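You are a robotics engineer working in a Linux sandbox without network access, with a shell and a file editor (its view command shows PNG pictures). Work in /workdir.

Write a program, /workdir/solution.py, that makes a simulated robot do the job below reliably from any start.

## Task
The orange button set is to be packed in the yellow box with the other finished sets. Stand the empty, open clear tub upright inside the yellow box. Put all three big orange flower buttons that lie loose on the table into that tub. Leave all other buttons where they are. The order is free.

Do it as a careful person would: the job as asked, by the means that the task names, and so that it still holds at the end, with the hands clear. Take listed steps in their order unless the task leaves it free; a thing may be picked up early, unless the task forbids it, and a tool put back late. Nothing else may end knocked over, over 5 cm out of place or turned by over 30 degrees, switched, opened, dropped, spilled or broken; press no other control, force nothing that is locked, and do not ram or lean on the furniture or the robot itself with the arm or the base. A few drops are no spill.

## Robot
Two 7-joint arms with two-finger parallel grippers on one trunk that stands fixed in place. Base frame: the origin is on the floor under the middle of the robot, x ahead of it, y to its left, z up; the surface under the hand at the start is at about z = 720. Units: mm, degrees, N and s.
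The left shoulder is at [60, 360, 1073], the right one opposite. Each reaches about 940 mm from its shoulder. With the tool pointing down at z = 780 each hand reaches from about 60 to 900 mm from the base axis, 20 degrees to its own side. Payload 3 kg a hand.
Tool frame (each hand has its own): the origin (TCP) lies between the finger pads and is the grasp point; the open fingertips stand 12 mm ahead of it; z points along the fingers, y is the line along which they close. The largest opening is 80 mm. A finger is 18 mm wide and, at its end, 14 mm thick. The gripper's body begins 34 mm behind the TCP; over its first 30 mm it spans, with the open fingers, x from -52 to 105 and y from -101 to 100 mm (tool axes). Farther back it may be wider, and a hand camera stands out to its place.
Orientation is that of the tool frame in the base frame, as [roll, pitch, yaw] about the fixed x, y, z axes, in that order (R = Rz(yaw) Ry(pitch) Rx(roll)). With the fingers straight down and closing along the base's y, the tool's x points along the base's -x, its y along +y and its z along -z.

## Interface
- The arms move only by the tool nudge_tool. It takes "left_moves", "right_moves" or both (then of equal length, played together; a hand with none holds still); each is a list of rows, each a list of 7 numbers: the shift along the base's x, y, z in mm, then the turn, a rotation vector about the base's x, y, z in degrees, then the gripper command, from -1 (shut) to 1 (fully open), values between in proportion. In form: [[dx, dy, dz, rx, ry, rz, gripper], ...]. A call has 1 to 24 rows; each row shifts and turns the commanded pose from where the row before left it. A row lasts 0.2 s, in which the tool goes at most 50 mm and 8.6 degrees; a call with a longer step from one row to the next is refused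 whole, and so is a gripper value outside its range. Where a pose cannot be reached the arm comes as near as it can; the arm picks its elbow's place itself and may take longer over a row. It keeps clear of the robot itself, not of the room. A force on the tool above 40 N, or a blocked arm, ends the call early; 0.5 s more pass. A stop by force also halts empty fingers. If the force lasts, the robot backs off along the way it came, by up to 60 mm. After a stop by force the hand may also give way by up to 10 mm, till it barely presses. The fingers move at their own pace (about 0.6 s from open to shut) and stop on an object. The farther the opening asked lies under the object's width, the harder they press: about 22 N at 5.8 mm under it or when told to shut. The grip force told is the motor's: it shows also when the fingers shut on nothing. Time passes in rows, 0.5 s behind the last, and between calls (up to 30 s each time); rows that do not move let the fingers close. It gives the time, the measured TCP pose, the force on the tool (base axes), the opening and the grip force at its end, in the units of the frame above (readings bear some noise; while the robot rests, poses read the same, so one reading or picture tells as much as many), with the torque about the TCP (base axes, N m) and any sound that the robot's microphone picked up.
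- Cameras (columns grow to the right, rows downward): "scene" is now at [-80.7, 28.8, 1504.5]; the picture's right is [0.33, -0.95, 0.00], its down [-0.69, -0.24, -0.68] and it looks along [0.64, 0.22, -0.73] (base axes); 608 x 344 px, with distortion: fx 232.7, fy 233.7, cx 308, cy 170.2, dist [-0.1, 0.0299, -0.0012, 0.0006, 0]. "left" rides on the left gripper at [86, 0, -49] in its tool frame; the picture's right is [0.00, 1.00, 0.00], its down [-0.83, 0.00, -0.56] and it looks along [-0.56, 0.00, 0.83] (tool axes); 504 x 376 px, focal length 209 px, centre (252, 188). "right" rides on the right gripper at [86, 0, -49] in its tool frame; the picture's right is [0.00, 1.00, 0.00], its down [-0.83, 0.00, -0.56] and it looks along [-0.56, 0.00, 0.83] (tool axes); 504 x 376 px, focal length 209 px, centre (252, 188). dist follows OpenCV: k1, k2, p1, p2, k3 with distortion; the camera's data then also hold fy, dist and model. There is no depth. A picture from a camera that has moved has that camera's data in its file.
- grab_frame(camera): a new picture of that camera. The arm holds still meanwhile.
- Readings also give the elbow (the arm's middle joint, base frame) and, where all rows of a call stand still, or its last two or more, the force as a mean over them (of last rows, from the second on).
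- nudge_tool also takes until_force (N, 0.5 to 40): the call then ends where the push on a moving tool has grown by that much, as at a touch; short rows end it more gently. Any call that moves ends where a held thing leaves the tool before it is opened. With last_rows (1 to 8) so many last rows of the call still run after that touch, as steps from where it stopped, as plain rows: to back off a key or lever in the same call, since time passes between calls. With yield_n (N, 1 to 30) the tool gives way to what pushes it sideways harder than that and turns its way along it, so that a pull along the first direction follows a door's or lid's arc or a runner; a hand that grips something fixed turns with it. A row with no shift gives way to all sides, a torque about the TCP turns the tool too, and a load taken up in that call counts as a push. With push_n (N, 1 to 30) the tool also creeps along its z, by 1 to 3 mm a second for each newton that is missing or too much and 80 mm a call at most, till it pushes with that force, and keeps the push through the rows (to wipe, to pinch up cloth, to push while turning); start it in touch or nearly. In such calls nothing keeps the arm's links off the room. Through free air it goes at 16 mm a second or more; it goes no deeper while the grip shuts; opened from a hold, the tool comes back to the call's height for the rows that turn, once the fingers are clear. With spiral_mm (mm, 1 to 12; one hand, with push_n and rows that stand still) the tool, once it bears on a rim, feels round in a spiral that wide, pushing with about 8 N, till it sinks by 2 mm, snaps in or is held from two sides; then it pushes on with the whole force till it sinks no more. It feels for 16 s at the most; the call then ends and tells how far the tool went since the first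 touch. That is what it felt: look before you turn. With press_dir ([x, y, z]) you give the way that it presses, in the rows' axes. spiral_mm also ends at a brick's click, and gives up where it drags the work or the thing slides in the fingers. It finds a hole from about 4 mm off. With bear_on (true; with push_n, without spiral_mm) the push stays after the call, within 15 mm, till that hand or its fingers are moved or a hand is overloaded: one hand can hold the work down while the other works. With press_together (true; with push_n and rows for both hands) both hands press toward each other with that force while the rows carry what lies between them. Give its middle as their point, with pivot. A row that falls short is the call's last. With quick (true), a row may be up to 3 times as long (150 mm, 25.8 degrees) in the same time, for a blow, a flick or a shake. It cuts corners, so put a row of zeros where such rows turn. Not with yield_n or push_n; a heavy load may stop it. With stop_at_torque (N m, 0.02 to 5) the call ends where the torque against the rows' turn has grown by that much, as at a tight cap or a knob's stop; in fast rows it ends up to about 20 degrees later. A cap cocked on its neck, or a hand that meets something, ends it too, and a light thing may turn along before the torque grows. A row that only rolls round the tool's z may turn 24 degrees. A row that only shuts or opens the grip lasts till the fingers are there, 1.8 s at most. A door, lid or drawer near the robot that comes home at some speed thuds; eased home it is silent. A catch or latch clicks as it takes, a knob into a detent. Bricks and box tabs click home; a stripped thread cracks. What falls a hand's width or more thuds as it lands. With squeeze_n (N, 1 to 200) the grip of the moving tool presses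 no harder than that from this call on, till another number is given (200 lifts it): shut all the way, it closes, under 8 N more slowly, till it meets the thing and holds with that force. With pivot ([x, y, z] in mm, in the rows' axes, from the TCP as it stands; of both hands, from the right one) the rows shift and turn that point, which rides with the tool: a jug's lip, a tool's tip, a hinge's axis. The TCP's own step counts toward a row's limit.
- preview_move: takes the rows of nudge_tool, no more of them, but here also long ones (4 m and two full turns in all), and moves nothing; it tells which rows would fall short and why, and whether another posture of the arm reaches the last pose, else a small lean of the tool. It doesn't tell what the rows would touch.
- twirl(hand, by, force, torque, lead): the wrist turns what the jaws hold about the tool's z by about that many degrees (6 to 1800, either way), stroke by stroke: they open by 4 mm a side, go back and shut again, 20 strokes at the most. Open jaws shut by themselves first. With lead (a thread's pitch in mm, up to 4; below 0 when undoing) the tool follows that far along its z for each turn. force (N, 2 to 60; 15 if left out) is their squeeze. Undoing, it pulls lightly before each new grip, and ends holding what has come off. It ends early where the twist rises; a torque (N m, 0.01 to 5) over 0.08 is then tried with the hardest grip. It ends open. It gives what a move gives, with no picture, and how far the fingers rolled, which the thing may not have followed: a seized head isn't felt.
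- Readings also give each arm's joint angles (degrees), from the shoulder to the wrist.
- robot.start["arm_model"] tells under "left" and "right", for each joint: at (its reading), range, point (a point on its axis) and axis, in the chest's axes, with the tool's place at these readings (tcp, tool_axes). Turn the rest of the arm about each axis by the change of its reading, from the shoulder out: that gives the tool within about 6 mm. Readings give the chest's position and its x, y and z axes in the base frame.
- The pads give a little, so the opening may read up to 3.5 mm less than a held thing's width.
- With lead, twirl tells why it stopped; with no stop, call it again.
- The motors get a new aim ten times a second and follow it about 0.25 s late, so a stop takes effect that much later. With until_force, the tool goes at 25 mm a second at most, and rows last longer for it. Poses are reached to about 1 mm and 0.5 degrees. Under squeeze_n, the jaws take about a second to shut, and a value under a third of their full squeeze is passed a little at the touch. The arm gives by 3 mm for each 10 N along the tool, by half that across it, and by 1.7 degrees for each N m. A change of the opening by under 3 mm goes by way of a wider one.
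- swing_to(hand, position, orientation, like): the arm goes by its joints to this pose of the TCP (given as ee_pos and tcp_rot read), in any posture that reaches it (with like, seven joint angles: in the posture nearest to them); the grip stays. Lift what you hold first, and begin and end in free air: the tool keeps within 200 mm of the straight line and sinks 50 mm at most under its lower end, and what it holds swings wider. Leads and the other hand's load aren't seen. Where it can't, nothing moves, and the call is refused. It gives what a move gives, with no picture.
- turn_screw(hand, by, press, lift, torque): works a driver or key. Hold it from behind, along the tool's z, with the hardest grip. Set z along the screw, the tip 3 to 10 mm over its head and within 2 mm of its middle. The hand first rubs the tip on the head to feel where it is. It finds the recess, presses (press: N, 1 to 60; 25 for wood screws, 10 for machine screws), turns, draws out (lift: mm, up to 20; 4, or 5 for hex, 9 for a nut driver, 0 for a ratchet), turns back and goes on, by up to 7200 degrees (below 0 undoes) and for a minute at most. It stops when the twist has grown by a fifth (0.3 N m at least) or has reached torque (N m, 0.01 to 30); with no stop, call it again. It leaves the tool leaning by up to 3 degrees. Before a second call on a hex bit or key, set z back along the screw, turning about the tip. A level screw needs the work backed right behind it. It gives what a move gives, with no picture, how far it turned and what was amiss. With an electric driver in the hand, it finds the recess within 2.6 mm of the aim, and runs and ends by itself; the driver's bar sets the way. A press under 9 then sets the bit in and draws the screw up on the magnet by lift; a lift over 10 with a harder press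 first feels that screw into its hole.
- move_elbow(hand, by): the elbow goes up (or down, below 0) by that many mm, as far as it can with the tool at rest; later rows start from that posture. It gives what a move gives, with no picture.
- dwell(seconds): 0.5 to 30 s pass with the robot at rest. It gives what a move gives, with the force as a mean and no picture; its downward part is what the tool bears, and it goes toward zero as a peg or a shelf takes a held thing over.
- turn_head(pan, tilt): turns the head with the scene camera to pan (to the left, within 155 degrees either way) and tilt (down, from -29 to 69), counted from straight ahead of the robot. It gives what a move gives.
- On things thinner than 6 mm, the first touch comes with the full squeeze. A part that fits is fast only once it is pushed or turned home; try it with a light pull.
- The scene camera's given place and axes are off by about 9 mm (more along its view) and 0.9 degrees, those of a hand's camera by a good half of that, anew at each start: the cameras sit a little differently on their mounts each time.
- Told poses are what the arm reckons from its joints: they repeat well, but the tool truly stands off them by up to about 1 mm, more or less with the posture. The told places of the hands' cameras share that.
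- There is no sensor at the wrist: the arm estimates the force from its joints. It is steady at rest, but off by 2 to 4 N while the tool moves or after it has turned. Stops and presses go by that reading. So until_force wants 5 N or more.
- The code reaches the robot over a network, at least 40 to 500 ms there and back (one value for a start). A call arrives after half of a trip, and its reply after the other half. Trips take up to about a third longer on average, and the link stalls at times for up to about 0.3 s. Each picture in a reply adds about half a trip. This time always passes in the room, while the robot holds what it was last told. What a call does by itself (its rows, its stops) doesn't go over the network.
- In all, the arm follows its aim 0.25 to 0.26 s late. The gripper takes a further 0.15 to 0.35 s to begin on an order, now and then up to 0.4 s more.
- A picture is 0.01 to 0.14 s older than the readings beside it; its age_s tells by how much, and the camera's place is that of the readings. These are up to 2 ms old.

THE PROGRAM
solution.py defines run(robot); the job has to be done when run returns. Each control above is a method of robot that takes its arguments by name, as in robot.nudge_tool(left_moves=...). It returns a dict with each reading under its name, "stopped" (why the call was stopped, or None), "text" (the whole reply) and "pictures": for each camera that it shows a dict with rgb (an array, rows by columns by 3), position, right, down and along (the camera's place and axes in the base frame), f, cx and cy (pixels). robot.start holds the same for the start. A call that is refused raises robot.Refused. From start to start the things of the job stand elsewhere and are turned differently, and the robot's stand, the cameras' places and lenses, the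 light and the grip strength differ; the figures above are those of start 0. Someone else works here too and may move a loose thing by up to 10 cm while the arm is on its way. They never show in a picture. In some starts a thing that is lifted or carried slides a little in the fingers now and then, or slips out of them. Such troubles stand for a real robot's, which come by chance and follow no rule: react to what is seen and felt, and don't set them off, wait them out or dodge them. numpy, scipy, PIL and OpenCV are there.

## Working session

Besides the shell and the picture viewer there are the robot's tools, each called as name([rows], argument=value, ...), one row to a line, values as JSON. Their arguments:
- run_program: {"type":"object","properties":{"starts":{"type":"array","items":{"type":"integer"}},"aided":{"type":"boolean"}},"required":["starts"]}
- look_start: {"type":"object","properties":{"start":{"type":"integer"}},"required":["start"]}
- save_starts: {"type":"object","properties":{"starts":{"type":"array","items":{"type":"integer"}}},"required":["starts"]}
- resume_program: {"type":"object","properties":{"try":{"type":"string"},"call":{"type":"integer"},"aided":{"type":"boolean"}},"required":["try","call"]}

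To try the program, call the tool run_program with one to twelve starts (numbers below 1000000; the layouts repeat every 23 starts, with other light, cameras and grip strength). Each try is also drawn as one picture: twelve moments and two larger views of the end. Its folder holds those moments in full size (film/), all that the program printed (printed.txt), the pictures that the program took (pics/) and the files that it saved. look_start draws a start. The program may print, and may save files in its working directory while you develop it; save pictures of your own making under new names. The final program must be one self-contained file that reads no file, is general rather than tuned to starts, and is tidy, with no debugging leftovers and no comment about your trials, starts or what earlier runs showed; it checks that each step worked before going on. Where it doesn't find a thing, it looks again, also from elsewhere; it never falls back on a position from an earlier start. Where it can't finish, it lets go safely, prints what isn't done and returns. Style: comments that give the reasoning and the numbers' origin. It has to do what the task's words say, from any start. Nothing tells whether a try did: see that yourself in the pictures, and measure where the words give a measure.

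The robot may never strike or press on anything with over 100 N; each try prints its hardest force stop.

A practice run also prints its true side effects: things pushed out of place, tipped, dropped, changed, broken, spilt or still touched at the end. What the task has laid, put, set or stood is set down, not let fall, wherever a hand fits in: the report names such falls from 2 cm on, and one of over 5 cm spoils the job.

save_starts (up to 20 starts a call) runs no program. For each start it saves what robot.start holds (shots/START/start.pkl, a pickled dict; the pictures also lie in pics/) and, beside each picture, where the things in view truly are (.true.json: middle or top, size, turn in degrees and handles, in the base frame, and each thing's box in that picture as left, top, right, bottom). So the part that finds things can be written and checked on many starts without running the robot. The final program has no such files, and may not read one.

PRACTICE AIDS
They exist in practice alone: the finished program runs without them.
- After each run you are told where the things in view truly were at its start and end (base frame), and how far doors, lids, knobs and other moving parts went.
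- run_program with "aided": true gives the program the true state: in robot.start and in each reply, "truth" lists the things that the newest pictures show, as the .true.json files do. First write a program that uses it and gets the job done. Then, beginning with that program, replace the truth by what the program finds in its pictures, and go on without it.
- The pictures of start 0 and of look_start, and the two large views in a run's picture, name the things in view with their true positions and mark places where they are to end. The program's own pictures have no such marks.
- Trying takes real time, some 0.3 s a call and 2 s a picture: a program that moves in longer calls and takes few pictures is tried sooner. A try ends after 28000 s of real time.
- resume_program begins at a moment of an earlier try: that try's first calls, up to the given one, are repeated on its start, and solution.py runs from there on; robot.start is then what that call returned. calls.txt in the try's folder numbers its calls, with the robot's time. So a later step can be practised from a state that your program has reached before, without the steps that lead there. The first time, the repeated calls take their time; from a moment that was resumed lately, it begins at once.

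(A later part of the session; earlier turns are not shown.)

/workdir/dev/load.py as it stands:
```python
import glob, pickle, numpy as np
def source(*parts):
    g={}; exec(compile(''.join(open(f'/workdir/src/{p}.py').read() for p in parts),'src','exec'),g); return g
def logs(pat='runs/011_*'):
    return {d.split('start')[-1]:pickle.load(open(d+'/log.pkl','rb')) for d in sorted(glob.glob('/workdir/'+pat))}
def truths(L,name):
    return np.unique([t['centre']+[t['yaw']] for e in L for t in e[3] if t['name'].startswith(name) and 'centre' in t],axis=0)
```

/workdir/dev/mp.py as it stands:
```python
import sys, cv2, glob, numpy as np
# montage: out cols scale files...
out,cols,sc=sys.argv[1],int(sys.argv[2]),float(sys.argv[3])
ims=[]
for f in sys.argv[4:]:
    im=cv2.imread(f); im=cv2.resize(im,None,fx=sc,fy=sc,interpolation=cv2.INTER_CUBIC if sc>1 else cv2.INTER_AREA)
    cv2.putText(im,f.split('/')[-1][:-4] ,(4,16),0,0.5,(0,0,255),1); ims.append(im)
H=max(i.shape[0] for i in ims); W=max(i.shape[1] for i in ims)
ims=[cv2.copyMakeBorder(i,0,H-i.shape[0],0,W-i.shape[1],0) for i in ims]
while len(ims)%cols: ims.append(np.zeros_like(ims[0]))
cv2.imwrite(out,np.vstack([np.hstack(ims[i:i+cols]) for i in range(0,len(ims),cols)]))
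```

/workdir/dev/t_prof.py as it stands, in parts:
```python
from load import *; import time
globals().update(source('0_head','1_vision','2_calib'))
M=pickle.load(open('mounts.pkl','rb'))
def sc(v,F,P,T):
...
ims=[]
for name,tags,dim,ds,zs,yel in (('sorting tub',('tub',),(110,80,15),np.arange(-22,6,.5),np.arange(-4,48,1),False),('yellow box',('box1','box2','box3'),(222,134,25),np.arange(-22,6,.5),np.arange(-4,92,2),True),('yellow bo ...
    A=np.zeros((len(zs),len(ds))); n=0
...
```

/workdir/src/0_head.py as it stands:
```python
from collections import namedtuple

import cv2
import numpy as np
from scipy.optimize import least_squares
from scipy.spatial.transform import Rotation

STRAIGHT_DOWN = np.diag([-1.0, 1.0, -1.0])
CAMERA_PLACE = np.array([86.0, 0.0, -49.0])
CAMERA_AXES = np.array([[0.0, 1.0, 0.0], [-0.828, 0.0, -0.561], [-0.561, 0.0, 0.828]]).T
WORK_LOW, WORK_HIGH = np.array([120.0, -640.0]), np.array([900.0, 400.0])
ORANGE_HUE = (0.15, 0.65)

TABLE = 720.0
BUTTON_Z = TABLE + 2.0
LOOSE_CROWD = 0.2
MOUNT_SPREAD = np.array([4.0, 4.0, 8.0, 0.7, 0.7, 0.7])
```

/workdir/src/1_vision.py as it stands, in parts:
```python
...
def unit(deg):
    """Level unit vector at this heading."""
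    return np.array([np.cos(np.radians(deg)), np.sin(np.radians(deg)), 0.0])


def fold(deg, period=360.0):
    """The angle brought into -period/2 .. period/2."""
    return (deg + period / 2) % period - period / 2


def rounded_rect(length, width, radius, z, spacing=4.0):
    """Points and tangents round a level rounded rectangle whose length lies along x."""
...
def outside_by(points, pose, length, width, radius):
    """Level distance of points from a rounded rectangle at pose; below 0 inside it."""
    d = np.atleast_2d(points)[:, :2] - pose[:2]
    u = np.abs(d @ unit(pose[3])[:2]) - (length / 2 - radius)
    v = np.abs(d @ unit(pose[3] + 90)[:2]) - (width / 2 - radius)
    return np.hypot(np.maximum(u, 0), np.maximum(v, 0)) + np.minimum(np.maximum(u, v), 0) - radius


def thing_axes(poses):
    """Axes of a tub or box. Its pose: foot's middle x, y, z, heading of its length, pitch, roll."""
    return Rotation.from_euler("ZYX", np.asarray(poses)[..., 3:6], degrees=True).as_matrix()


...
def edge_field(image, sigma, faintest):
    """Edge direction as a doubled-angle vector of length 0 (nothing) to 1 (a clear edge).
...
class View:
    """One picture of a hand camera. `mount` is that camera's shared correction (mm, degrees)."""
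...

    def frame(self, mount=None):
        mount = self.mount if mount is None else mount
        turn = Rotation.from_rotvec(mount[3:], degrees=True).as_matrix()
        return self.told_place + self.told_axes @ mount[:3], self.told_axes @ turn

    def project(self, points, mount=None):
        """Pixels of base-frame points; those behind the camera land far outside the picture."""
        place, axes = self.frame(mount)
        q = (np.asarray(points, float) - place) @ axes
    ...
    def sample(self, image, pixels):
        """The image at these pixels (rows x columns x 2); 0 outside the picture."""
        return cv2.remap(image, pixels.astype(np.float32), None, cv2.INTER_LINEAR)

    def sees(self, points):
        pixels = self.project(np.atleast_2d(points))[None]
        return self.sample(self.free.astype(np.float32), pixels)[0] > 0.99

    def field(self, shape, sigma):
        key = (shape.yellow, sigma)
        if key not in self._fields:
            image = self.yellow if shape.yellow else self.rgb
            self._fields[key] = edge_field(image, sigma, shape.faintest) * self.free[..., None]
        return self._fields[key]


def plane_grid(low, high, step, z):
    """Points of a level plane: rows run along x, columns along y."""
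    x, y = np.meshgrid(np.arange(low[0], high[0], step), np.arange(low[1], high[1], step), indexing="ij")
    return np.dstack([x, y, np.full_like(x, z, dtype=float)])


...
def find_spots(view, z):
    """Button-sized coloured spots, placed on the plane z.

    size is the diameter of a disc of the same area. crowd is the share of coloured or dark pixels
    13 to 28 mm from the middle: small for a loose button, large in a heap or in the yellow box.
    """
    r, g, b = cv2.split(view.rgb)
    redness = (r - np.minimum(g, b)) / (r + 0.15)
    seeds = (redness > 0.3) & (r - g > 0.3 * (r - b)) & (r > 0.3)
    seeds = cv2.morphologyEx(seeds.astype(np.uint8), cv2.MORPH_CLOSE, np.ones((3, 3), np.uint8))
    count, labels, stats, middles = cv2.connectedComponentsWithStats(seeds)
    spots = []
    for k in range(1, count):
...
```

View /workdir/dev/m0.png

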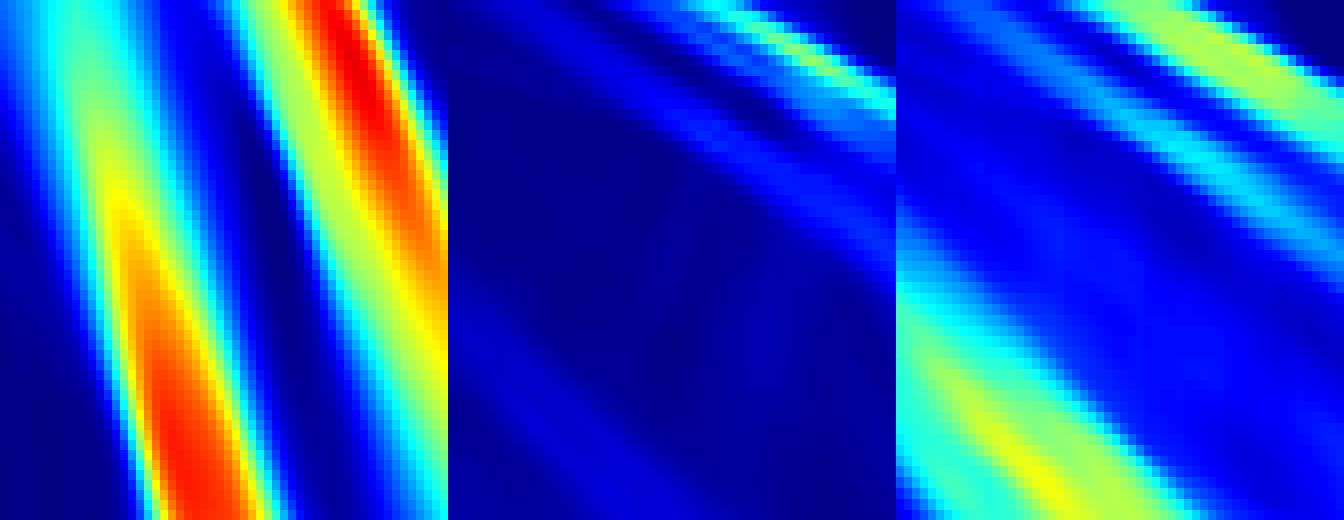

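```bash
cd /workdir; python3 - <<'E'
s=open('/workdir/src/1_vision.py').read()
a=s.index("    def field(self, shape, sigma):"); b=s.index("def plane_grid")
s=s[:a]+'''    def edges(self, shape, points, tangents, reach):
        """How well edges in the picture run along these tangents, -1 to 1; 0 where unseen.

        reach, in mm at the points, is how far off an edge may lie and still count.
        """
        distance = np.median(np.linalg.norm(points.reshape(-1, 3)[::11] - self.told_place, axis=1))
        sigma = max(0.7, 2 ** (round(2 * np.log2(reach * self.f / distance)) / 2))
        if (shape.yellow, sigma) not in self._fields:
            field = edge_field(self.yellow if shape.yellow else self.rgb, sigma, shape.faintest)
            self._fields[shape.yellow, sigma] = (field * self.free[..., None]).astype(np.float32)
        pixels = self.project(points)
        field = self.sample(self._fields[shape.yellow, sigma], pixels)
        dx, dy = np.moveaxis(self.project(points + tangents) - pixels, -1, 0)
        return (field[..., 0] * (dy * dy - dx * dx) - 2 * field[..., 1] * dx * dy) / (dx * dx + dy * dy + 1e-9)


'''+s[b:]
s=s.replace('''    def frame(self, mount=None):
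        mount = self.mount if mount is None else mount
        turn = Rotation.from_rotvec(mount[3:], degrees=True).as_matrix()
        return self.told_place + self.told_axes @ mount[:3], self.told_axes @ turn

    def project(self, points, mount=None):
        """Pixels of base-frame points; those behind the camera land far outside the picture."""
        place, axes = self.frame(mount)''','''    def frame(self):
        turn = cv2.Rodrigues(np.radians(self.mount[3:]))[0]
        return self.told_place + self.told_axes @ self.mount[:3], self.told_axes @ turn

    def project(self, points):
        """Pixels of base-frame points; those behind the camera land far outside the picture."""
        place, axes = self.frame()''')
open('/workdir/src/1_vision.py','w').write(s)
E
cat > src/3_outline.py <<'E'


# ---------------------------------------------------------------- tub and box

Shape = namedtuple("Shape", "rings yellow faintest")
Fit = namedtuple("Fit", "pose score")

# Rings are length, width, corner radius and height over the foot. The tub shows its rim and the
# ring it stands on as faint grey lines; the box's rim is the border of its yellow.
TUB = Shape([(110.0, 80.0, 15.0, 40.0), (88.0, 58.0, 9.5, 1.0)], False, 0.006)
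BOX = Shape([(222.0, 134.0, 25.0, 81.0)], True, 0.02)


def outline(shape, poses):
    """Points and tangents of the shape's rings at each of the poses."""
    points, tangents = map(np.vstack, zip(*(rounded_rect(*ring) for ring in shape.rings)))
    poses = np.atleast_2d(poses)
    axes = thing_axes(poses).transpose(0, 2, 1)
    return poses[:, None, :3] + points @ axes, tangents @ axes


def refine(shape, views, pose, free=(0, 1, 3), reaches=(4.0, 2.0, 1.0)):
    """Climb from pose to the best match, changing only the pose's free entries.

    The score is the mean edge match of the outline's visible part; it is 0 unless the views
    together show at least half of one outline.
    """
    pose = np.array(pose, float)
    # One degree moves the tub's ends by about one millimetre, so the steps are alike in both.
    moves = np.zeros((3 ** len(free), 6))
    moves[:, list(free)] = list(itertools.product((0, -1, 1), repeat=len(free)))
    moves = moves[np.count_nonzero(moves, axis=1) <= 3]
    for reach in reaches:
        for step in (reach / 2, reach / 5):
            for _ in range(12):
                points, tangents = outline(shape, pose + step * moves)
                seen = [view.sees(points[0]) for view in views]
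                if np.sum(seen) < points.shape[1] / 2:
                    return Fit(pose, 0.0)
                scores = sum(view.edges(shape, points, tangents, reach) @ part
                             for view, part in zip(views, seen) if part.any()) / np.sum(seen)
                best = int(np.argmax(scores))
                if best == 0:
                    break
                pose = pose + step * moves[best]
    return Fit(pose, float(scores[best]))


def search(shape, views, z, low, high, count=6, step=3.0):
    """The best matches of the shape, standing level with its foot at z, between low and high.

    The edges of all views are laid onto each ring's plane, where trying every place at one
    heading is a single correlation.
    """
    margin = shape.rings[0][0] / 2 + 15
    half = int(margin / step)
    layers = []
    for ring in shape.rings:
        grid = plane_grid(np.subtract(low, margin), np.add(high, margin), step, z + ring[3])
        # The matches along 0 and 45 degrees are the two parts of the doubled-angle vector.
        parts = [sum(view.edges(shape, grid, unit(t), step) for view in views) for t in (0, 45)]
        seen = sum(view.sees(grid) for view in views)
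        layers.append((rounded_rect(*ring), (np.dstack(parts) / np.maximum(seen, 1)[..., None]).astype(np.float32)))
    headings = np.arange(0.0, 180.0, 6.0)
    scores = np.zeros((len(headings), *grid.shape[:2]), np.float32)
    for score, heading in zip(scores, headings):
        axes = thing_axes([0, 0, 0, heading, 0, 0])
        for (points, tangents), layer in layers:
            i, j = np.round((points @ axes.T)[:, :2] / step).astype(int).T + half
            angle = 2 * np.arctan2(*(tangents @ axes.T)[:, 1::-1].T)
            for part, weights in enumerate((np.cos(angle), np.sin(angle))):
                kernel = np.zeros((2 * half + 1, 2 * half + 1), np.float32)
                np.add.at(kernel, (i, j), weights)
                score += cv2.filter2D(layer[..., part], -1, kernel, borderType=cv2.BORDER_CONSTANT)
    scores, grid = scores[:, half:-half, half:-half], grid[half:-half, half:-half]
    best, fits = scores.max(0), []
    for _ in range(count):
        i, j = np.unravel_index(np.argmax(best), best.shape)
        fits.append(refine(shape, views, [*grid[i, j, :2], z, headings[np.argmax(scores[:, i, j])], 0, 0]))
        best[np.linalg.norm(grid - grid[i, j], axis=2) < 20] = -np.inf
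    return sorted(fits, key=lambda fit: -fit.score)
E
python3 - <<'E'
s=open('/workdir/src/1_vision.py').read()
s=s.replace('''        pixels = self.project(np.atleast_2d(points))[None]
        return self.sample(self.free.astype(np.float32), pixels)[0] > 0.99
''','''        pixels = self.project(points)
        inside = self.sample(self.free.astype(np.float32), pixels.reshape(-1, *pixels.shape[-2:]))
        return inside.reshape(pixels.shape[:-1]) > 0.99
''')
open('/workdir/src/1_vision.py','w').write(s)
s=open('/workdir/src/0_head.py').read()
open('/workdir/src/0_head.py','w').write('import itertools\n'+s)
E
cat > dev/t_out.py <<'E'
from load import *; import time
globals().update(source('0_head','1_vision','2_calib','3_outline'))
M=pickle.load(open('mounts.pkl','rb'))
np.set_printoptions(suppress=True,precision=1)
def rep(F,tr): 
    f=F[0]; return f"err {f.pose[:2]-tr['centre'][:2]} {fold(f.pose[3]-tr['yaw']-90,180):.1f} sc {f.score:.2f} next "+' '.join(f"{g.pose[:2].round()}{g.score:.2f}" for g in F[1:3] )
for s,L in logs().items():
    V={(tag,c):(View(p,c,M[s][c],80),T) for tag,c,p,T,st in L if c!='scene'}
    def tr(keys,name): return [t for k in keys for t in V[k][1] if t['name']==name and 'centre' in t][0]
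    keys=[k for k in V if k[0] in ('s1','s2')]; vs=[V[k][0] for k in keys]
    t=time.time(); F=search(TUB,vs,720,WORK_LOW,WORK_HIGH); print(s,'tub',rep(F,tr(keys,'sorting tub')),round(time.time()-t,1))
    t=time.time(); F=search(BOX,vs,720,WORK_LOW,WORK_HIGH,3); print(s,'box',rep(F,tr(keys,'yellow box')),round(time.time()-t,1))
    for k in (('tub','left'),('tub','right')):
        T=tr([k],'sorting tub'); c=np.array(T['centre'][:2]); t=time.time(); F=search(TUB,[V[k][0]],720,c-120,c+120,3); g=refine(TUB,[V[k][0]],F[0].pose,range(6),(2,1)); print('   ',k,rep(F,T),g.pose[[2,4,5]],round(time.time()-t,1))
    k=('box1','left'); T=tr([k],'yellow box'); c=np.array(T['centre'][:2]); F=search(BOX,[V[k][0]],720,c-120,c+120,2); print('   ',k,rep(F,T))
E
cd dev; python3 t_out.py
```

```text
1 tub err [-0.1 -0.2] -0.6 sc 0.81 next [247. 287.]0.68 [247. 405.]0.60 1.5
1 box err [0.3 1.2] 0.2 sc 0.79 next [668. 105.]0.79 [668. 105.]0.79 1.0
    ('tub', 'left') err [-0.4 -0.1] 0.4 sc 0.93 next [348. -41.]0.93 [348. -41.]0.93 [719.9  -0.5   0.3] 0.4
    ('tub', 'right') err [0.  0.2] 0.2 sc 0.89 next [348. -41.]0.89 [348. -41.]0.89 [720.8  -1.1   0.2] 0.4
    ('box1', 'left') err [ 0.7 -0.6] 0.2 sc 0.91 next [655. 103.]0.53
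11 tub err [-0.2  2.1] -0.2 sc 0.78 next [ 574. -406.]0.50 [ 606. -407.]0.48 1.6
11 box err [0.4 1.4] 0.0 sc 0.79 next [892. 136.]0.37 [848. 163.]0.35 0.9
    ('tub', 'left') err [0.4 1. ] 0.9 sc 0.91 next [ 369. -105.]0.91 [ 369. -105.]0.91 [721.6  -2.   -1.9] 0.5
    ('tub', 'right') err [0.  1.6] 0.8 sc 0.94 next [ 369. -104.]0.94 [ 369. -104.]0.94 [721.9  -1.   -1. ] 0.4
    ('box1', 'left') err [1.2 0.8] 0.0 sc 0.95 next [619. 205.]0.95
14 tub err [-1.   0.2] -1.0 sc 0.84 next [246. 284.]0.67 [245. 402.]0.60 1.4
14 box err [-0.9  0.4] -0.6 sc 0.76 next [644. 124.]0.76 [644. 124.]0.76 1.0
    ('tub', 'left') err [-0.9 -0.5] 0.0 sc 0.96 next [ 281. -162.]0.96 [ 281. -161.]0.96 [720.8  -1.4   1.2] 0.4
    ('tub', 'right') err [-0.2  0.5] 0.8 sc 0.94 next [ 282. -160.]0.94 [ 282. -160.]0.94 [721.   -1.6   1. ] 0.4
    ('box1', 'left') err [ 0.4 -0.2] 0.0 sc 0.89 next [645. 124.]0.89
3 tub err [ 0.4 -0.6] -0.3 sc 0.77 next [249. 305.]0.64 [ 611. -465.]0.51 1.4
3 box err [0.4 0.7] -0.4 sc 0.78 next [590. 171.]0.78 [590. 171.]0.78 0.9
    ('tub', 'left') err [0.2 0.8] 0.4 sc 0.90 next [483.   8.]0.90 [529.  77.]0.35 [723.   -1.6  -2. ] 0.4
    ('tub', 'right') err [0.6 0.2] 0.1 sc 0.89 next [474.  26.]0.45 [510.  -4.]0.43 [723.2  -1.2  -1.7] 0.4
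    ('box1', 'left') err [ 1.2 -1.2] 0.0 sc 0.93 next [617. 170.]0.59
4 tub err [0.8 1.2] 0.8 sc 0.85 next [ 252. -409.]0.61 [ 252. -296.]0.57 1.4
4 box err [-1.5  0.2] -0.4 sc 0.84 next [670. 176.]0.84 [670. 176.]0.84 1.0
    ('tub', 'left') err [0.2 0. ] -0.3 sc 0.93 next [ 422. -212.]0.93 [ 422. -212.]0.93 [719.6  -1.1   0.1] 0.5
    ('tub', 'right') err [0.4 0.4] 0.0 sc 0.93 next [ 422. -212.]0.93 [ 422. -212.]0.93 [719.6   1.2   1.9] 0.4
    ('box1', 'left') err [ 0.2 -0.4] -0.2 sc 0.90 next [671. 176.]0.90
6 tub err [0.4 0.4] -0.2 sc 0.83 next [ 573. -405.]0.47 [ 610. -406.]0.45 1.4
6 box err [-0.5  2.1] 0.0 sc 0.77 next [618. 206.]0.77 [617. 206.]0.77 0.8
    ('tub', 'left') err [-0.2  0.6] 0.6 sc 0.94 next [229.  45.]0.94 [236.  64.]0.52 [720.7   0.5  -0.7] 0.3
    ('tub', 'right') err [-0.7  1.2] 0.6 sc 0.91 next [228.  45.]0.91 [221.  27.]0.52 [721.1  -0.9   0.9] 0.4
    ('box1', 'left') err [0.6 0.6] 0.0 sc 0.85 next [619. 205.]0.85
7 tub err [0.6 0.4] -0.6 sc 0.76 next [ 251. -419.]0.52 [265. 304.]0.51 1.3
7 box err [-1.  1.] 0.2 sc 0.75 next [717. 155.]0.75 [690. 154.]0.47 0.9
    ('tub', 'left') err [-0.2  0.7] 0.6 sc 0.89 next [536. -34.]0.89 [536. -34.]0.89 [722.7  -1.1   1.8] 0.4
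    ('tub', 'right') err [0.5 0.9] 1.1 sc 0.74 next [536. -34.]0.74 [527. -52.]0.42 [722.8  -1.3   1.9] 0.4
    ('box1', 'left') err [0.4 0.4] 0.2 sc 0.89 next [694. 153.]0.47
9 tub err [1.2 0.9] 0.0 sc 0.72 next [244. 283.]0.69 [243. 401.]0.58 1.5
9 box err [0.4 2.6] 0.4 sc 0.76 next [668. 107.]0.76 [668. 107.]0.76 0.9
    ('tub', 'left') err [0.  0.9] 0.2 sc 0.88 next [ 545. -213.]0.88 [ 524. -213.]0.45 [724.8  -1.1  -1.5] 0.5
    ('tub', 'right') err [0.6 1. ] -0.2 sc 0.80 next [ 530. -200.]0.43 [ 559. -224.]0.40 [722.1  -1.6  -1.5] 0.4
    ('box1', 'left') err [26.4  8.4] -3.0 sc 0.36 next [668. 113.]0.00
```

```bash
cd /workdir/dev; cat > t_mix.py <<'E'
from load import *; import time
globals().update(source('0_head','1_vision','2_calib','3_outline'))
M=pickle.load(open('mounts.pkl','rb'))
np.set_printoptions(suppress=True,precision=1)
ims=[]
for s,L in logs().items():
    V={(tag,c):View(p,c,M[s][c],80) for tag,c,p,T,st in L if c!='scene'}
    vs=[V[k] for k in V if k[1]=='right' and k[0] in('s1','s2','c1','c2','start')]
    best=None
    if s in('14','9','4'):
      for z in (45,50,55,60,65,70):
        for l,w in ((110,80),(120,84),(120,90),(126,90),(130,95),(140,100)):
            f=search(Shape([(l,w,15,z)],False,.006),vs,720,(560,-530),(700,-380),1)[0]
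            if best is None or f.score>best[0].score: best=(f,l,w,z)
      print(s,best)
    v=V['s2','right']; g=plane_grid((450,-620),(800,-250),.75,724)
    im=(np.clip(v.sample(v.rgb,v.project(g))*180,0,255)[...,::-1]).astype(np.uint8); ims.append(im)
cv2.imwrite('m0.png',np.vstack([np.hstack(ims[:4]),np.hstack(ims[4:])]))
import json
for s in range(23):
    T=[t for f in glob.glob(f'/workdir/shots/{s}/pics/*.true.json') for t in (lambda j: j if isinstance(j,list) else j.get('things',j))(json.load(open(f)))]
    B=np.unique([t['centre'][:2] for t in T if t['name'].startswith('20 mm')],axis=0).astype(int).tolist()
    tub=[t for t in T if t['name']=='sorting tub'][0]; box=[t for t in T if t['name']=='yellow box' and 'centre' in t][0]
    print(s,'tub',tub['centre'][:2],fold(tub['yaw']+90,180),'box',box['centre'][:2],box['yaw'],B,[round(float(outside_by(np.array(b),np.r_[box['centre'],box['yaw']+90],222,134,25)[0])) for b in B])
E
python3 t_mix.py
```

```text
14 (Fit(pose=array([ 641.1, -519.6,  720. ,   -3.1,    0. ,    0. ]), score=0.7305451888583679), 140, 100, 45)
4 (Fit(pose=array([ 689.6, -468. ,  720. ,  176.1,    0. ,    0. ]), score=0.7599130199796572), 140, 100, 45)
9 (Fit(pose=array([ 634.4, -514.9,  720. ,   -2.2,    0. ,    0. ]), score=0.7591646132789577), 130, 95, 50)
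0 tub [369.0, -98.0] -81.0 box [642.0, 171.0] -86.0 [[481, -192], [486, -126]] [300, 235]
1 tub [348.0, -41.0] 77.0 box [668.0, 104.0] -87.0 [[378, 168], [441, -252], [532, -426]] [179, 316, 461]
2 tub [275.0, 5.0] -88.0 box [668.0, 154.0] -87.0 [[457, -58], [487, -101]] [184, 205]
3 tub [417.0, 14.0] -21.0 box [590.0, 170.0] 94.0 [] []Traceback (most recent call last):
  File "/workdir/dev/t_mix.py", line 23, in <module>
    tub=[t for t in T if t['name']=='sorting tub'][0]; box=[t for t in T if t['name']=='yellow box' and 'centre' in t][0]
                                                           ~~~~~~~~~~~~~~~~~~~~~~~~~~~~~~~~~~~~~~~~~~~~~~~~~~~~~~~~~~~^^^
IndexError: list index out of range
```

View /workdir/dev/m0.png

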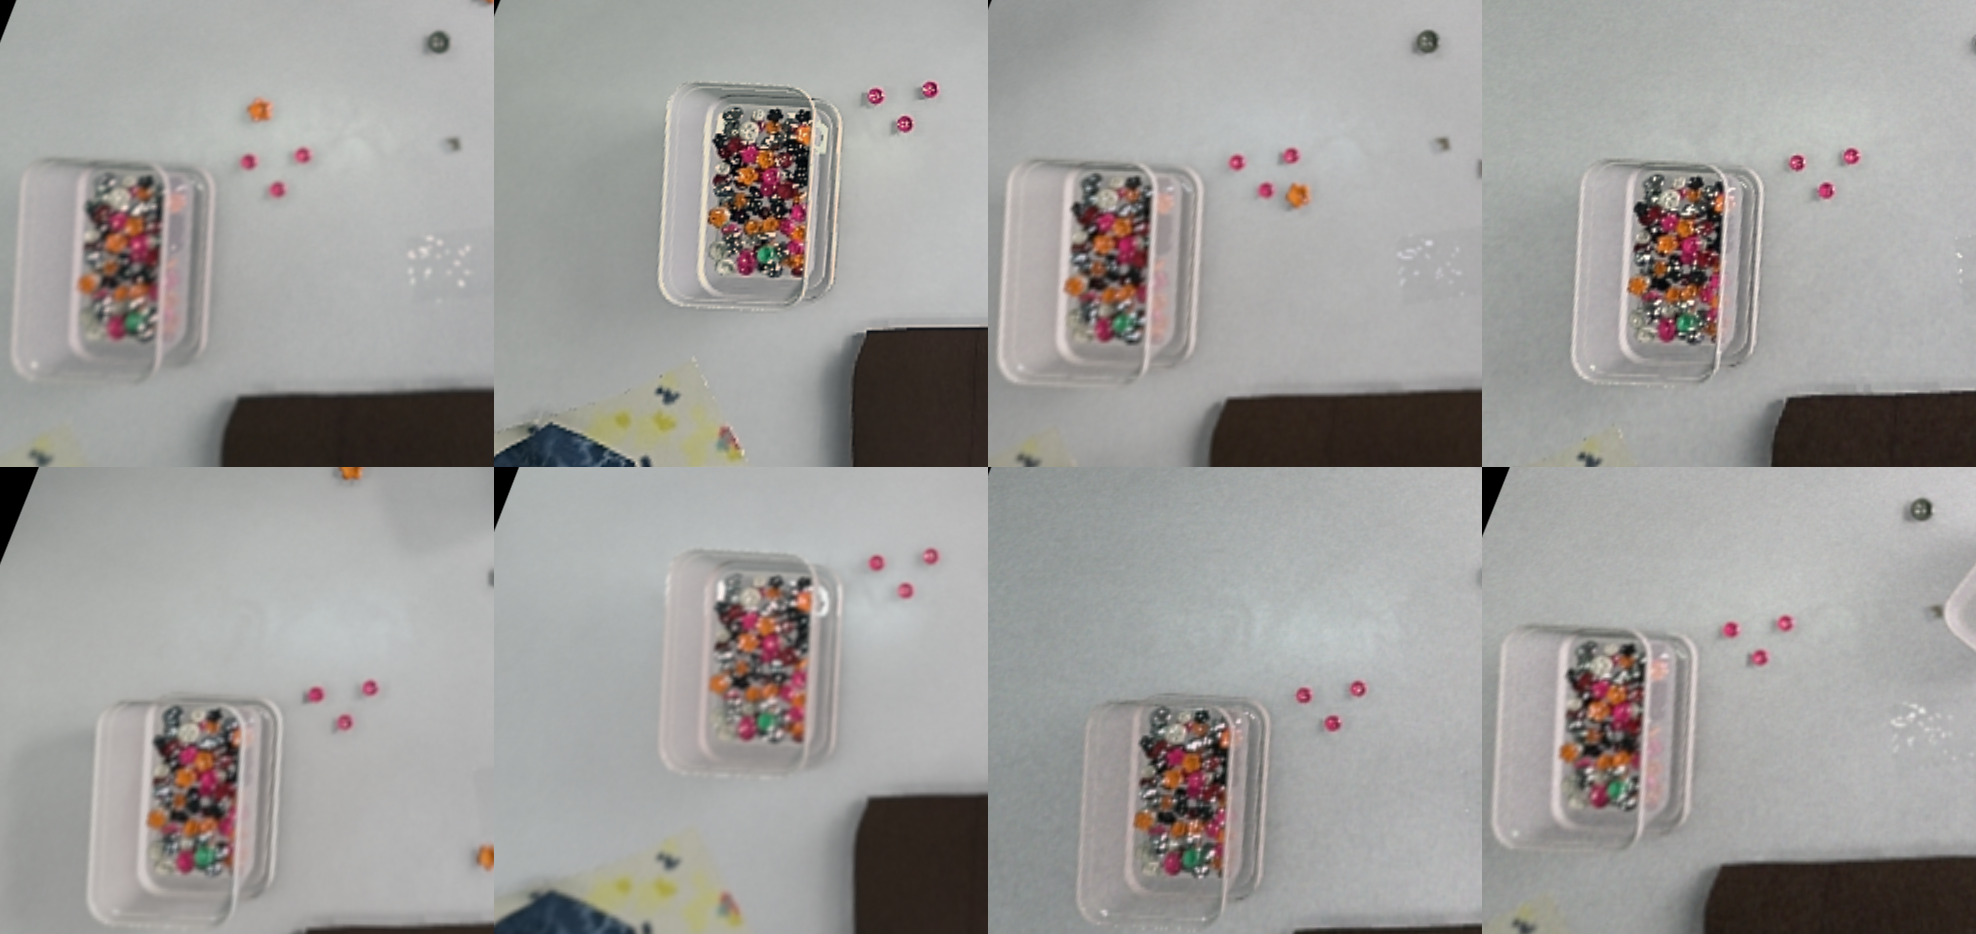

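```bash
cd /workdir/dev; cat > t_mix.py <<'E'
from load import *; import time
globals().update(source('0_head','1_vision','2_calib','3_outline'))
M=pickle.load(open('mounts.pkl','rb'))
np.set_printoptions(suppress=True,precision=1)
D=[]
for s,L in logs().items():
    V={(tag,c):View(p,c,M[s][c],80) for tag,c,p,T,st in L if c!='scene'}
    vs=[V[k] for k in V if k[0] in('s1','s2','c1','c2','start')]
    F=search(Shape([(144,100,15,47)],False,.006),vs,720,WORK_LOW,WORK_HIGH,4); print(s,[(f.pose[[0,1,3]],round(f.score,2)) for f in F])
    D.append((vs,[f for f in F if f.pose[1]<-350 and f.pose[0]>500][0].pose))
p=np.array([144,100,15,47.])
def sc(p): return np.mean([refine(Shape([tuple(p)],False,.006),vs,q,reaches=(2,1)).score for vs,q in D[::2]])
b=sc(p)
for it in range(3):
  for k in range(4):
    for d in (-2,2):
        q=p.copy(); q[k]+=d; c=sc(q)
        if c>b: b,p=c,q
  print(p,b)
E
time python3 t_mix.py; python3 - <<'E'
import json,glob,numpy as np
from load import *
globals().update(source('0_head','1_vision'))
for s in range(23):
    T=[t for f in glob.glob(f'/workdir/shots/{s}/pics/*.true.json') for t in (lambda j: j if isinstance(j,list) else j.get('things',j))(json.load(open(f)))]
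    B=np.unique([t['centre'][:2] for t in T if t['name'].startswith('20 mm')],axis=0).astype(int).tolist()
    tub=([t for t in T if t['name']=='sorting tub']+[None])[0]; box=([t for t in T if t['name']=='yellow box' and 'centre' in t]+[None])[0]
    print(s,'tub',tub and (tub['centre'][:2],fold(tub['yaw']+90,180)),'box',box and (box['centre'][:2],box['yaw']),B,box and [round(float(outside_by(np.array(b),np.r_[box['centre'],box['yaw']+90],222,134,25)[0])) for b in B])
E
```

```text
1 [(array([ 641.2, -517.7,  176.1]), 0.73), (array([ 641.2, -517.7,  176.1]), 0.73), (array([282.2, 388.8,  -0.9]), 0.42), (array([363.9, 393.4,  -1. ]), 0.38)]
11 [(array([ 593.1, -417.5,   -3.2]), 0.82), (array([329.8, 317.5,   0.9]), 0.46), (array([281.1, 316.9,   0.8]), 0.46), (array([345.2, 317.6,  -0.5]), 0.44)]
14 [(array([ 643.6, -518.4,  176.8]), 0.77), (array([ 622.8, -517. ,  176.1]), 0.49), (array([361.2, 386.6,  -0.2]), 0.44), (array([279.8, 286.4,  -1.4]), 0.31)]
3 [(array([ 643. , -467.4,  177. ]), 0.75), (array([343.1, 290.1,  91.5]), 0.58), (array([370.8, 290.1,  90.5]), 0.57), (array([261.1, 289.1,  89.8]), 0.5)]
4 [(array([ 690.5, -467.2,  175.8]), 0.77), (array([256.3, 397.5,  90.7]), 0.6), (array([257.4, 288.9,  89.2]), 0.58), (array([257.5, 315.9,  91. ]), 0.56)]
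6 [(array([ 591.9, -416.2,   -3.5]), 0.75), (array([ 591.9, -416.2,  176.5]), 0.75), (array([700.8, 368.3,  89.1]), 0.5), (array([349.5, 320.8,   0.6]), 0.36)]
7 [(array([258.8, 285.3,  90.3]), 0.7), (array([258.3, 317.8,  89.8]), 0.67), (array([256.3, 401.4,  92.6]), 0.6), (array([256.8, 174.8,  89.4]), 0.52)]
0 tub ([369.0, -98.0], -81.0) box ([642.0, 171.0], -86.0) [[481, -192], [486, -126]] [300, 235]
1 tub ([348.0, -41.0], 77.0) box ([668.0, 104.0], -87.0) [[378, 168], [441, -252], [532, -426]] [179, 316, 461]
2 tub ([275.0, 5.0], -88.0) box ([668.0, 154.0], -87.0) [[457, -58], [487, -101]] [184, 205]
3 tub ([417.0, 14.0], -21.0) box ([590.0, 170.0], 94.0) [] []
4 tub ([422.0, -212.0], 18.0) box None [[435, 119], [449, -358], [744, -253]] None
5 tub ([357.0, 5.0], 21.0) box ([671.0, 165.0], 97.0) [[422, -91], [500, -214], [559, 12]] [240, 314, 81]
6 tub ([229.0, 44.0], 69.0) box ([618.0, 204.0], -87.0) [[335, 38], [512, -87], [523, -231]] [207, 221, 364]
7 tub ([536.0, -35.0], 63.0) box ([718.0, 154.0], -87.0) [[431, -71], [436, -243], [511, -149]] [246, 378, 260]
8 tub ([370.0, -137.0], -3.0) box ([718.0, 154.0], -87.0) [[305, 175], [488, -203], [519, -204]] [300, 318, 307]
9 tub ([545.0, -214.0], -39.0) box ([668.0, 104.0], -87.0) [[330, -212], [356, -128]] [346, 269]
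10 tub ([298.0, -37.0], 86.0) box None [[254, 218], [474, -171], [587, -217]] None
11 tub ([369.0, -106.0], -16.0) box ([618.0, 204.0], -87.0) [[212, 2], [317, 111], [538, -128]] [333, 197, 261]
12 tub ([421.0, -4.0], 48.0) box ([668.0, 154.0], -87.0) [[418, -159], [422, 140], [505, -169]] [289, 135, 263]
13 tub ([257.0, 5.0], -27.0) box ([618.0, 204.0], -87.0) [[412, 38], [497, -171]] [146, 306]
14 tub ([282.0, -161.0], 69.0) box ([645.0, 124.0], 93.0) [[497, 38], [574, -240], [596, -388]] [51, 293, 442]
15 tub ([468.0, -29.0], -52.0) box ([668.0, 154.0], -87.0) [[398, 182], [532, -257], [637, -345]] [157, 343, 430]
16 tub ([434.0, -12.0], -81.0) box ([618.0, 204.0], -87.0) [[457, -330]] [469]
17 tub ([400.0, -4.0], -5.0) box ([668.0, 154.0], -87.0) [[355, -323], [375, -79], [588, -163]] [463, 255, 246]
18 tub ([378.0, -9.0], -63.0) box ([668.0, 154.0], -87.0) [[545, -96], [589, -170], [699, -284]] [182, 253, 372]
19 tub ([338.0, -45.0], 86.0) box None [[449, -140], [607, -343]] None
20 tub ([477.0, -92.0], -86.0) box None [[394, -337], [405, -236]] None
21 tub ([390.0, -198.0], -82.0) box ([668.0, 154.0], -87.0) [[453, -111], [661, -107]] [230, 193]
22 tub ([379.0, -224.0], 64.0) box None [[389, 169], [476, -105], [706, -206]] NoneTraceback (most recent call last):
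  File "/workdir/dev/t_mix.py", line 10, in <module>
    D.append((vs,[f for f in F if f.pose[1]<-350 and f.pose[0]>500][0].pose))
                 ~~~~~~~~~~~~~~~~~~~~~~~~~~~~~~~~~~~~~~~~~~~~~~~~~~^^^
IndexError: list index out of range

real	0m22.366s
user	0m20.995s
sys	0m1.261s
```

```bash
cd /workdir; cat dev/lib0.py | head -70; cat dev/exp_place.py; ls runs/005_start0 runs/005_start0/pics runs/008_start0 runs/008_start0/pics; cat runs/008_start0/printed.txt | cut -c1-250 | tail -20
```

```text
import pickle, numpy as np
from scipy.spatial.transform import Rotation as Rot
LOG=[]
def down(yaw, tilt=0.0):
    R=Rot.from_euler('z',yaw,degrees=True)*Rot.from_euler('xyz',[180,0,180],degrees=True)
    return (R*Rot.from_euler('y',tilt,degrees=True)).as_matrix()
class A:
    def __init__(s,robot):
        s.r=robot; s.st=robot.start; s.g={'left':1,'right':1}
    def pose(s,h):
        return np.array(s.st[h+'_ee_pos']),Rot.from_euler('xyz',s.st[h+'_tcp_rot'],degrees=True).as_matrix()
    def go(s,h,p,R=None,g=None,step=45,extra=0,**kw):
        p0,R0=s.pose(h)
        if R is None: R=R0
        if g is not None: s.g[h]=g
        d=np.array(p)-p0; rv=Rot.from_matrix(R@R0.T).as_rotvec(degrees=True)
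        n=int(max(1,np.ceil(np.linalg.norm(d)/step),np.ceil(np.linalg.norm(rv)/8.4)))
        rows=[[*(d/n),*(rv/n),s.g[h]]]*n+[[0]*6+[s.g[h]]]*extra
        for i in range(0,len(rows),24):
            s.st=s.r.nudge_tool(**{h+'_moves':[[float(v) for v in r] for r in rows[i:i+24]]},**kw)
        print('go',h,np.round(p,1),'->',s.st[h+'_ee_pos'],s.st[h+'_tcp_rot'],s.st[h+'_wrist_force'],s.st[h+'_gripper_width'],s.st['stopped'],list(s.st.get('pictures',{})),s.st['t'])
        return s.st
    def pic(s,c):
        r=s.r.grab_frame(camera=c); LOG.append((c,r)); return r
def look(a,h,tgt,yaw,dist,tilt):
    R=down(yaw,tilt)
    cam=np.array(tgt)-dist*(R@np.array([-0.56,0,0.83]))
    a.go(h,cam-R@np.array([86,0,-49]),R)
    return a.pic(h)
def G(w): return 2*w/80-1
def tr(r,names=('flower','sorting','yellow')):
    for t in r.get('truth',[]):
        if any(n in t['name'] for n in names) and 'centre' in t and (t['name'][:2]=='20' or 'button' not in t['name']): print('   T',t['name'],t['centre'],t['yaw'],t['tilt'],t['foot_top_z'])
def U(a): return np.array([np.cos(np.radians(a)),np.sin(np.radians(a)),0])
def run(robot):
    a=A(robot); a.g['left']=-1
    c=np.array([642,171,0.]); u=U(4); v=U(94)
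    yaw=94 if END>0 else -86
    p=c+(UO-END*52)*u+VO*v
    R=down(yaw)@Rot.from_euler('x',TH,degrees=True).as_matrix()
    a.go('left',p+[0,0,880],R,step=20)
    a.go('left',p+[0,0,ZT+25],R,step=20)
    r=a.go('left',p+[0,0,ZT],R,step=2,until_force=6)
    tr(a.pic('left'),('sorting',))
    if SOFT:
        a.go('left',p+[0,0,ZT],R,squeeze_n=SOFT,extra=3)
        tr(a.pic('left'),('sorting',))
    a.go('left',a.pose('left')[0],R,G(12),extra=3)
    tr(a.pic('left'),('sorting',))
    a.go('left',p+[0,0,ZT+40]-R[:,2]*[40,40,0],R,step=5)
    a.go('left',p+[0,0,900],R,step=25)
    robot.dwell(seconds=3)
    tr(a.pic('left'),('sorting',))
runs/005_start0:
calls.txt
film
film.png
log.pkl
pics
printed.txt
solution.py

runs/005_start0/pics:
000_left.json
000_left.png
000_right.json
000_right.png
000_scene.json
000_scene.png
006_left.json
006_left.png
009_left.json
009_left.png
010_right.json
010_right.png
012_left.json
012_left.png
013_right.json
013_right.png
016_left.json
016_left.png
017_right.json
017_right.png
022_left.json
022_left.png
025_left.json
025_left.png
026_right.json
026_right.png
029_left.json
029_left.png
030_right.json
030_right.png
032_left.json
032_left.png
033_right.json
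033_right.png
036_left.json
036_left.png
037_right.json
037_right.png
039_left.json
039_left.png
040_right.json
040_right.png
042_left.json
042_left.png
044_right.json
044_right.png
046_left.json
046_left.png
047_right.json
047_right.png
050_left.json
050_left.png
051_right.json
051_right.png

runs/008_start0:
calls.txt
film
film.png
pics
printed.txt
solution.py

runs/008_start0/pics:
028_left.json
028_left.png
030_left.json
030_left.png
036_left.json
036_left.png
go left [589.2 180.3 880. ] -> [589.7, 179.9, 880.4] [-173.2, -0.1, -85.8] [-1.0, 2.9, -0.1] 2.3 None [] 27.8
go left [589.2 180.3 807. ] -> [588.9, 180.2, 806.9] [-172.8, -0.1, -85.8] [0.0, 3.6, -1.3] 2.3 None [] 29.4
go left [589.2 180.3 782. ] -> [589.0, 180.6, 782.1] [-172.9, 0.0, -86.3] [0.6, -1.4, 1.8] 2.3 None [] 32.8
   T sorting tub [641.0, 184.0, 759.0] -86.0 3 [736.0, 782.0]
go left [589.  180.6 782.1] -> [589.1, 180.6, 782.2] [-173.3, -0.1, -85.8] [-1.7, -1.0, 2.1] 12.2 None [] 34.9
   T sorting tub [640.0, 184.0, 755.0] -86.0 2 [732.0, 777.0]
go left [584.4 180.  822. ] -> [584.1, 179.3, 821.4] [-172.8, 0.0, -85.8] [-1.7, -1.5, 1.7] 12.2 None [] 38.0
go left [589.2 180.3 900. ] -> [590.0, 180.5, 900.9] [-173.3, 0.2, -86.4] [-1.3, -1.7, 0.4] 12.2 None [] 39.6
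   T sorting tub [640.0, 184.0, 755.0] -86.0 3 [732.0, 777.0]
```

```bash
cd /workdir; python3 dev/mp.py dev/m0.png 4 1 runs/005_start0/pics/{009,012,016,022,025}_left.png runs/008_start0/pics/{028,030,036}_left.png runs/00{6,7,9}_start0/pics/03[5-9]_left.png runs/010_start0/pics/03[5-9]_left.png
```

```text
(no output)
```

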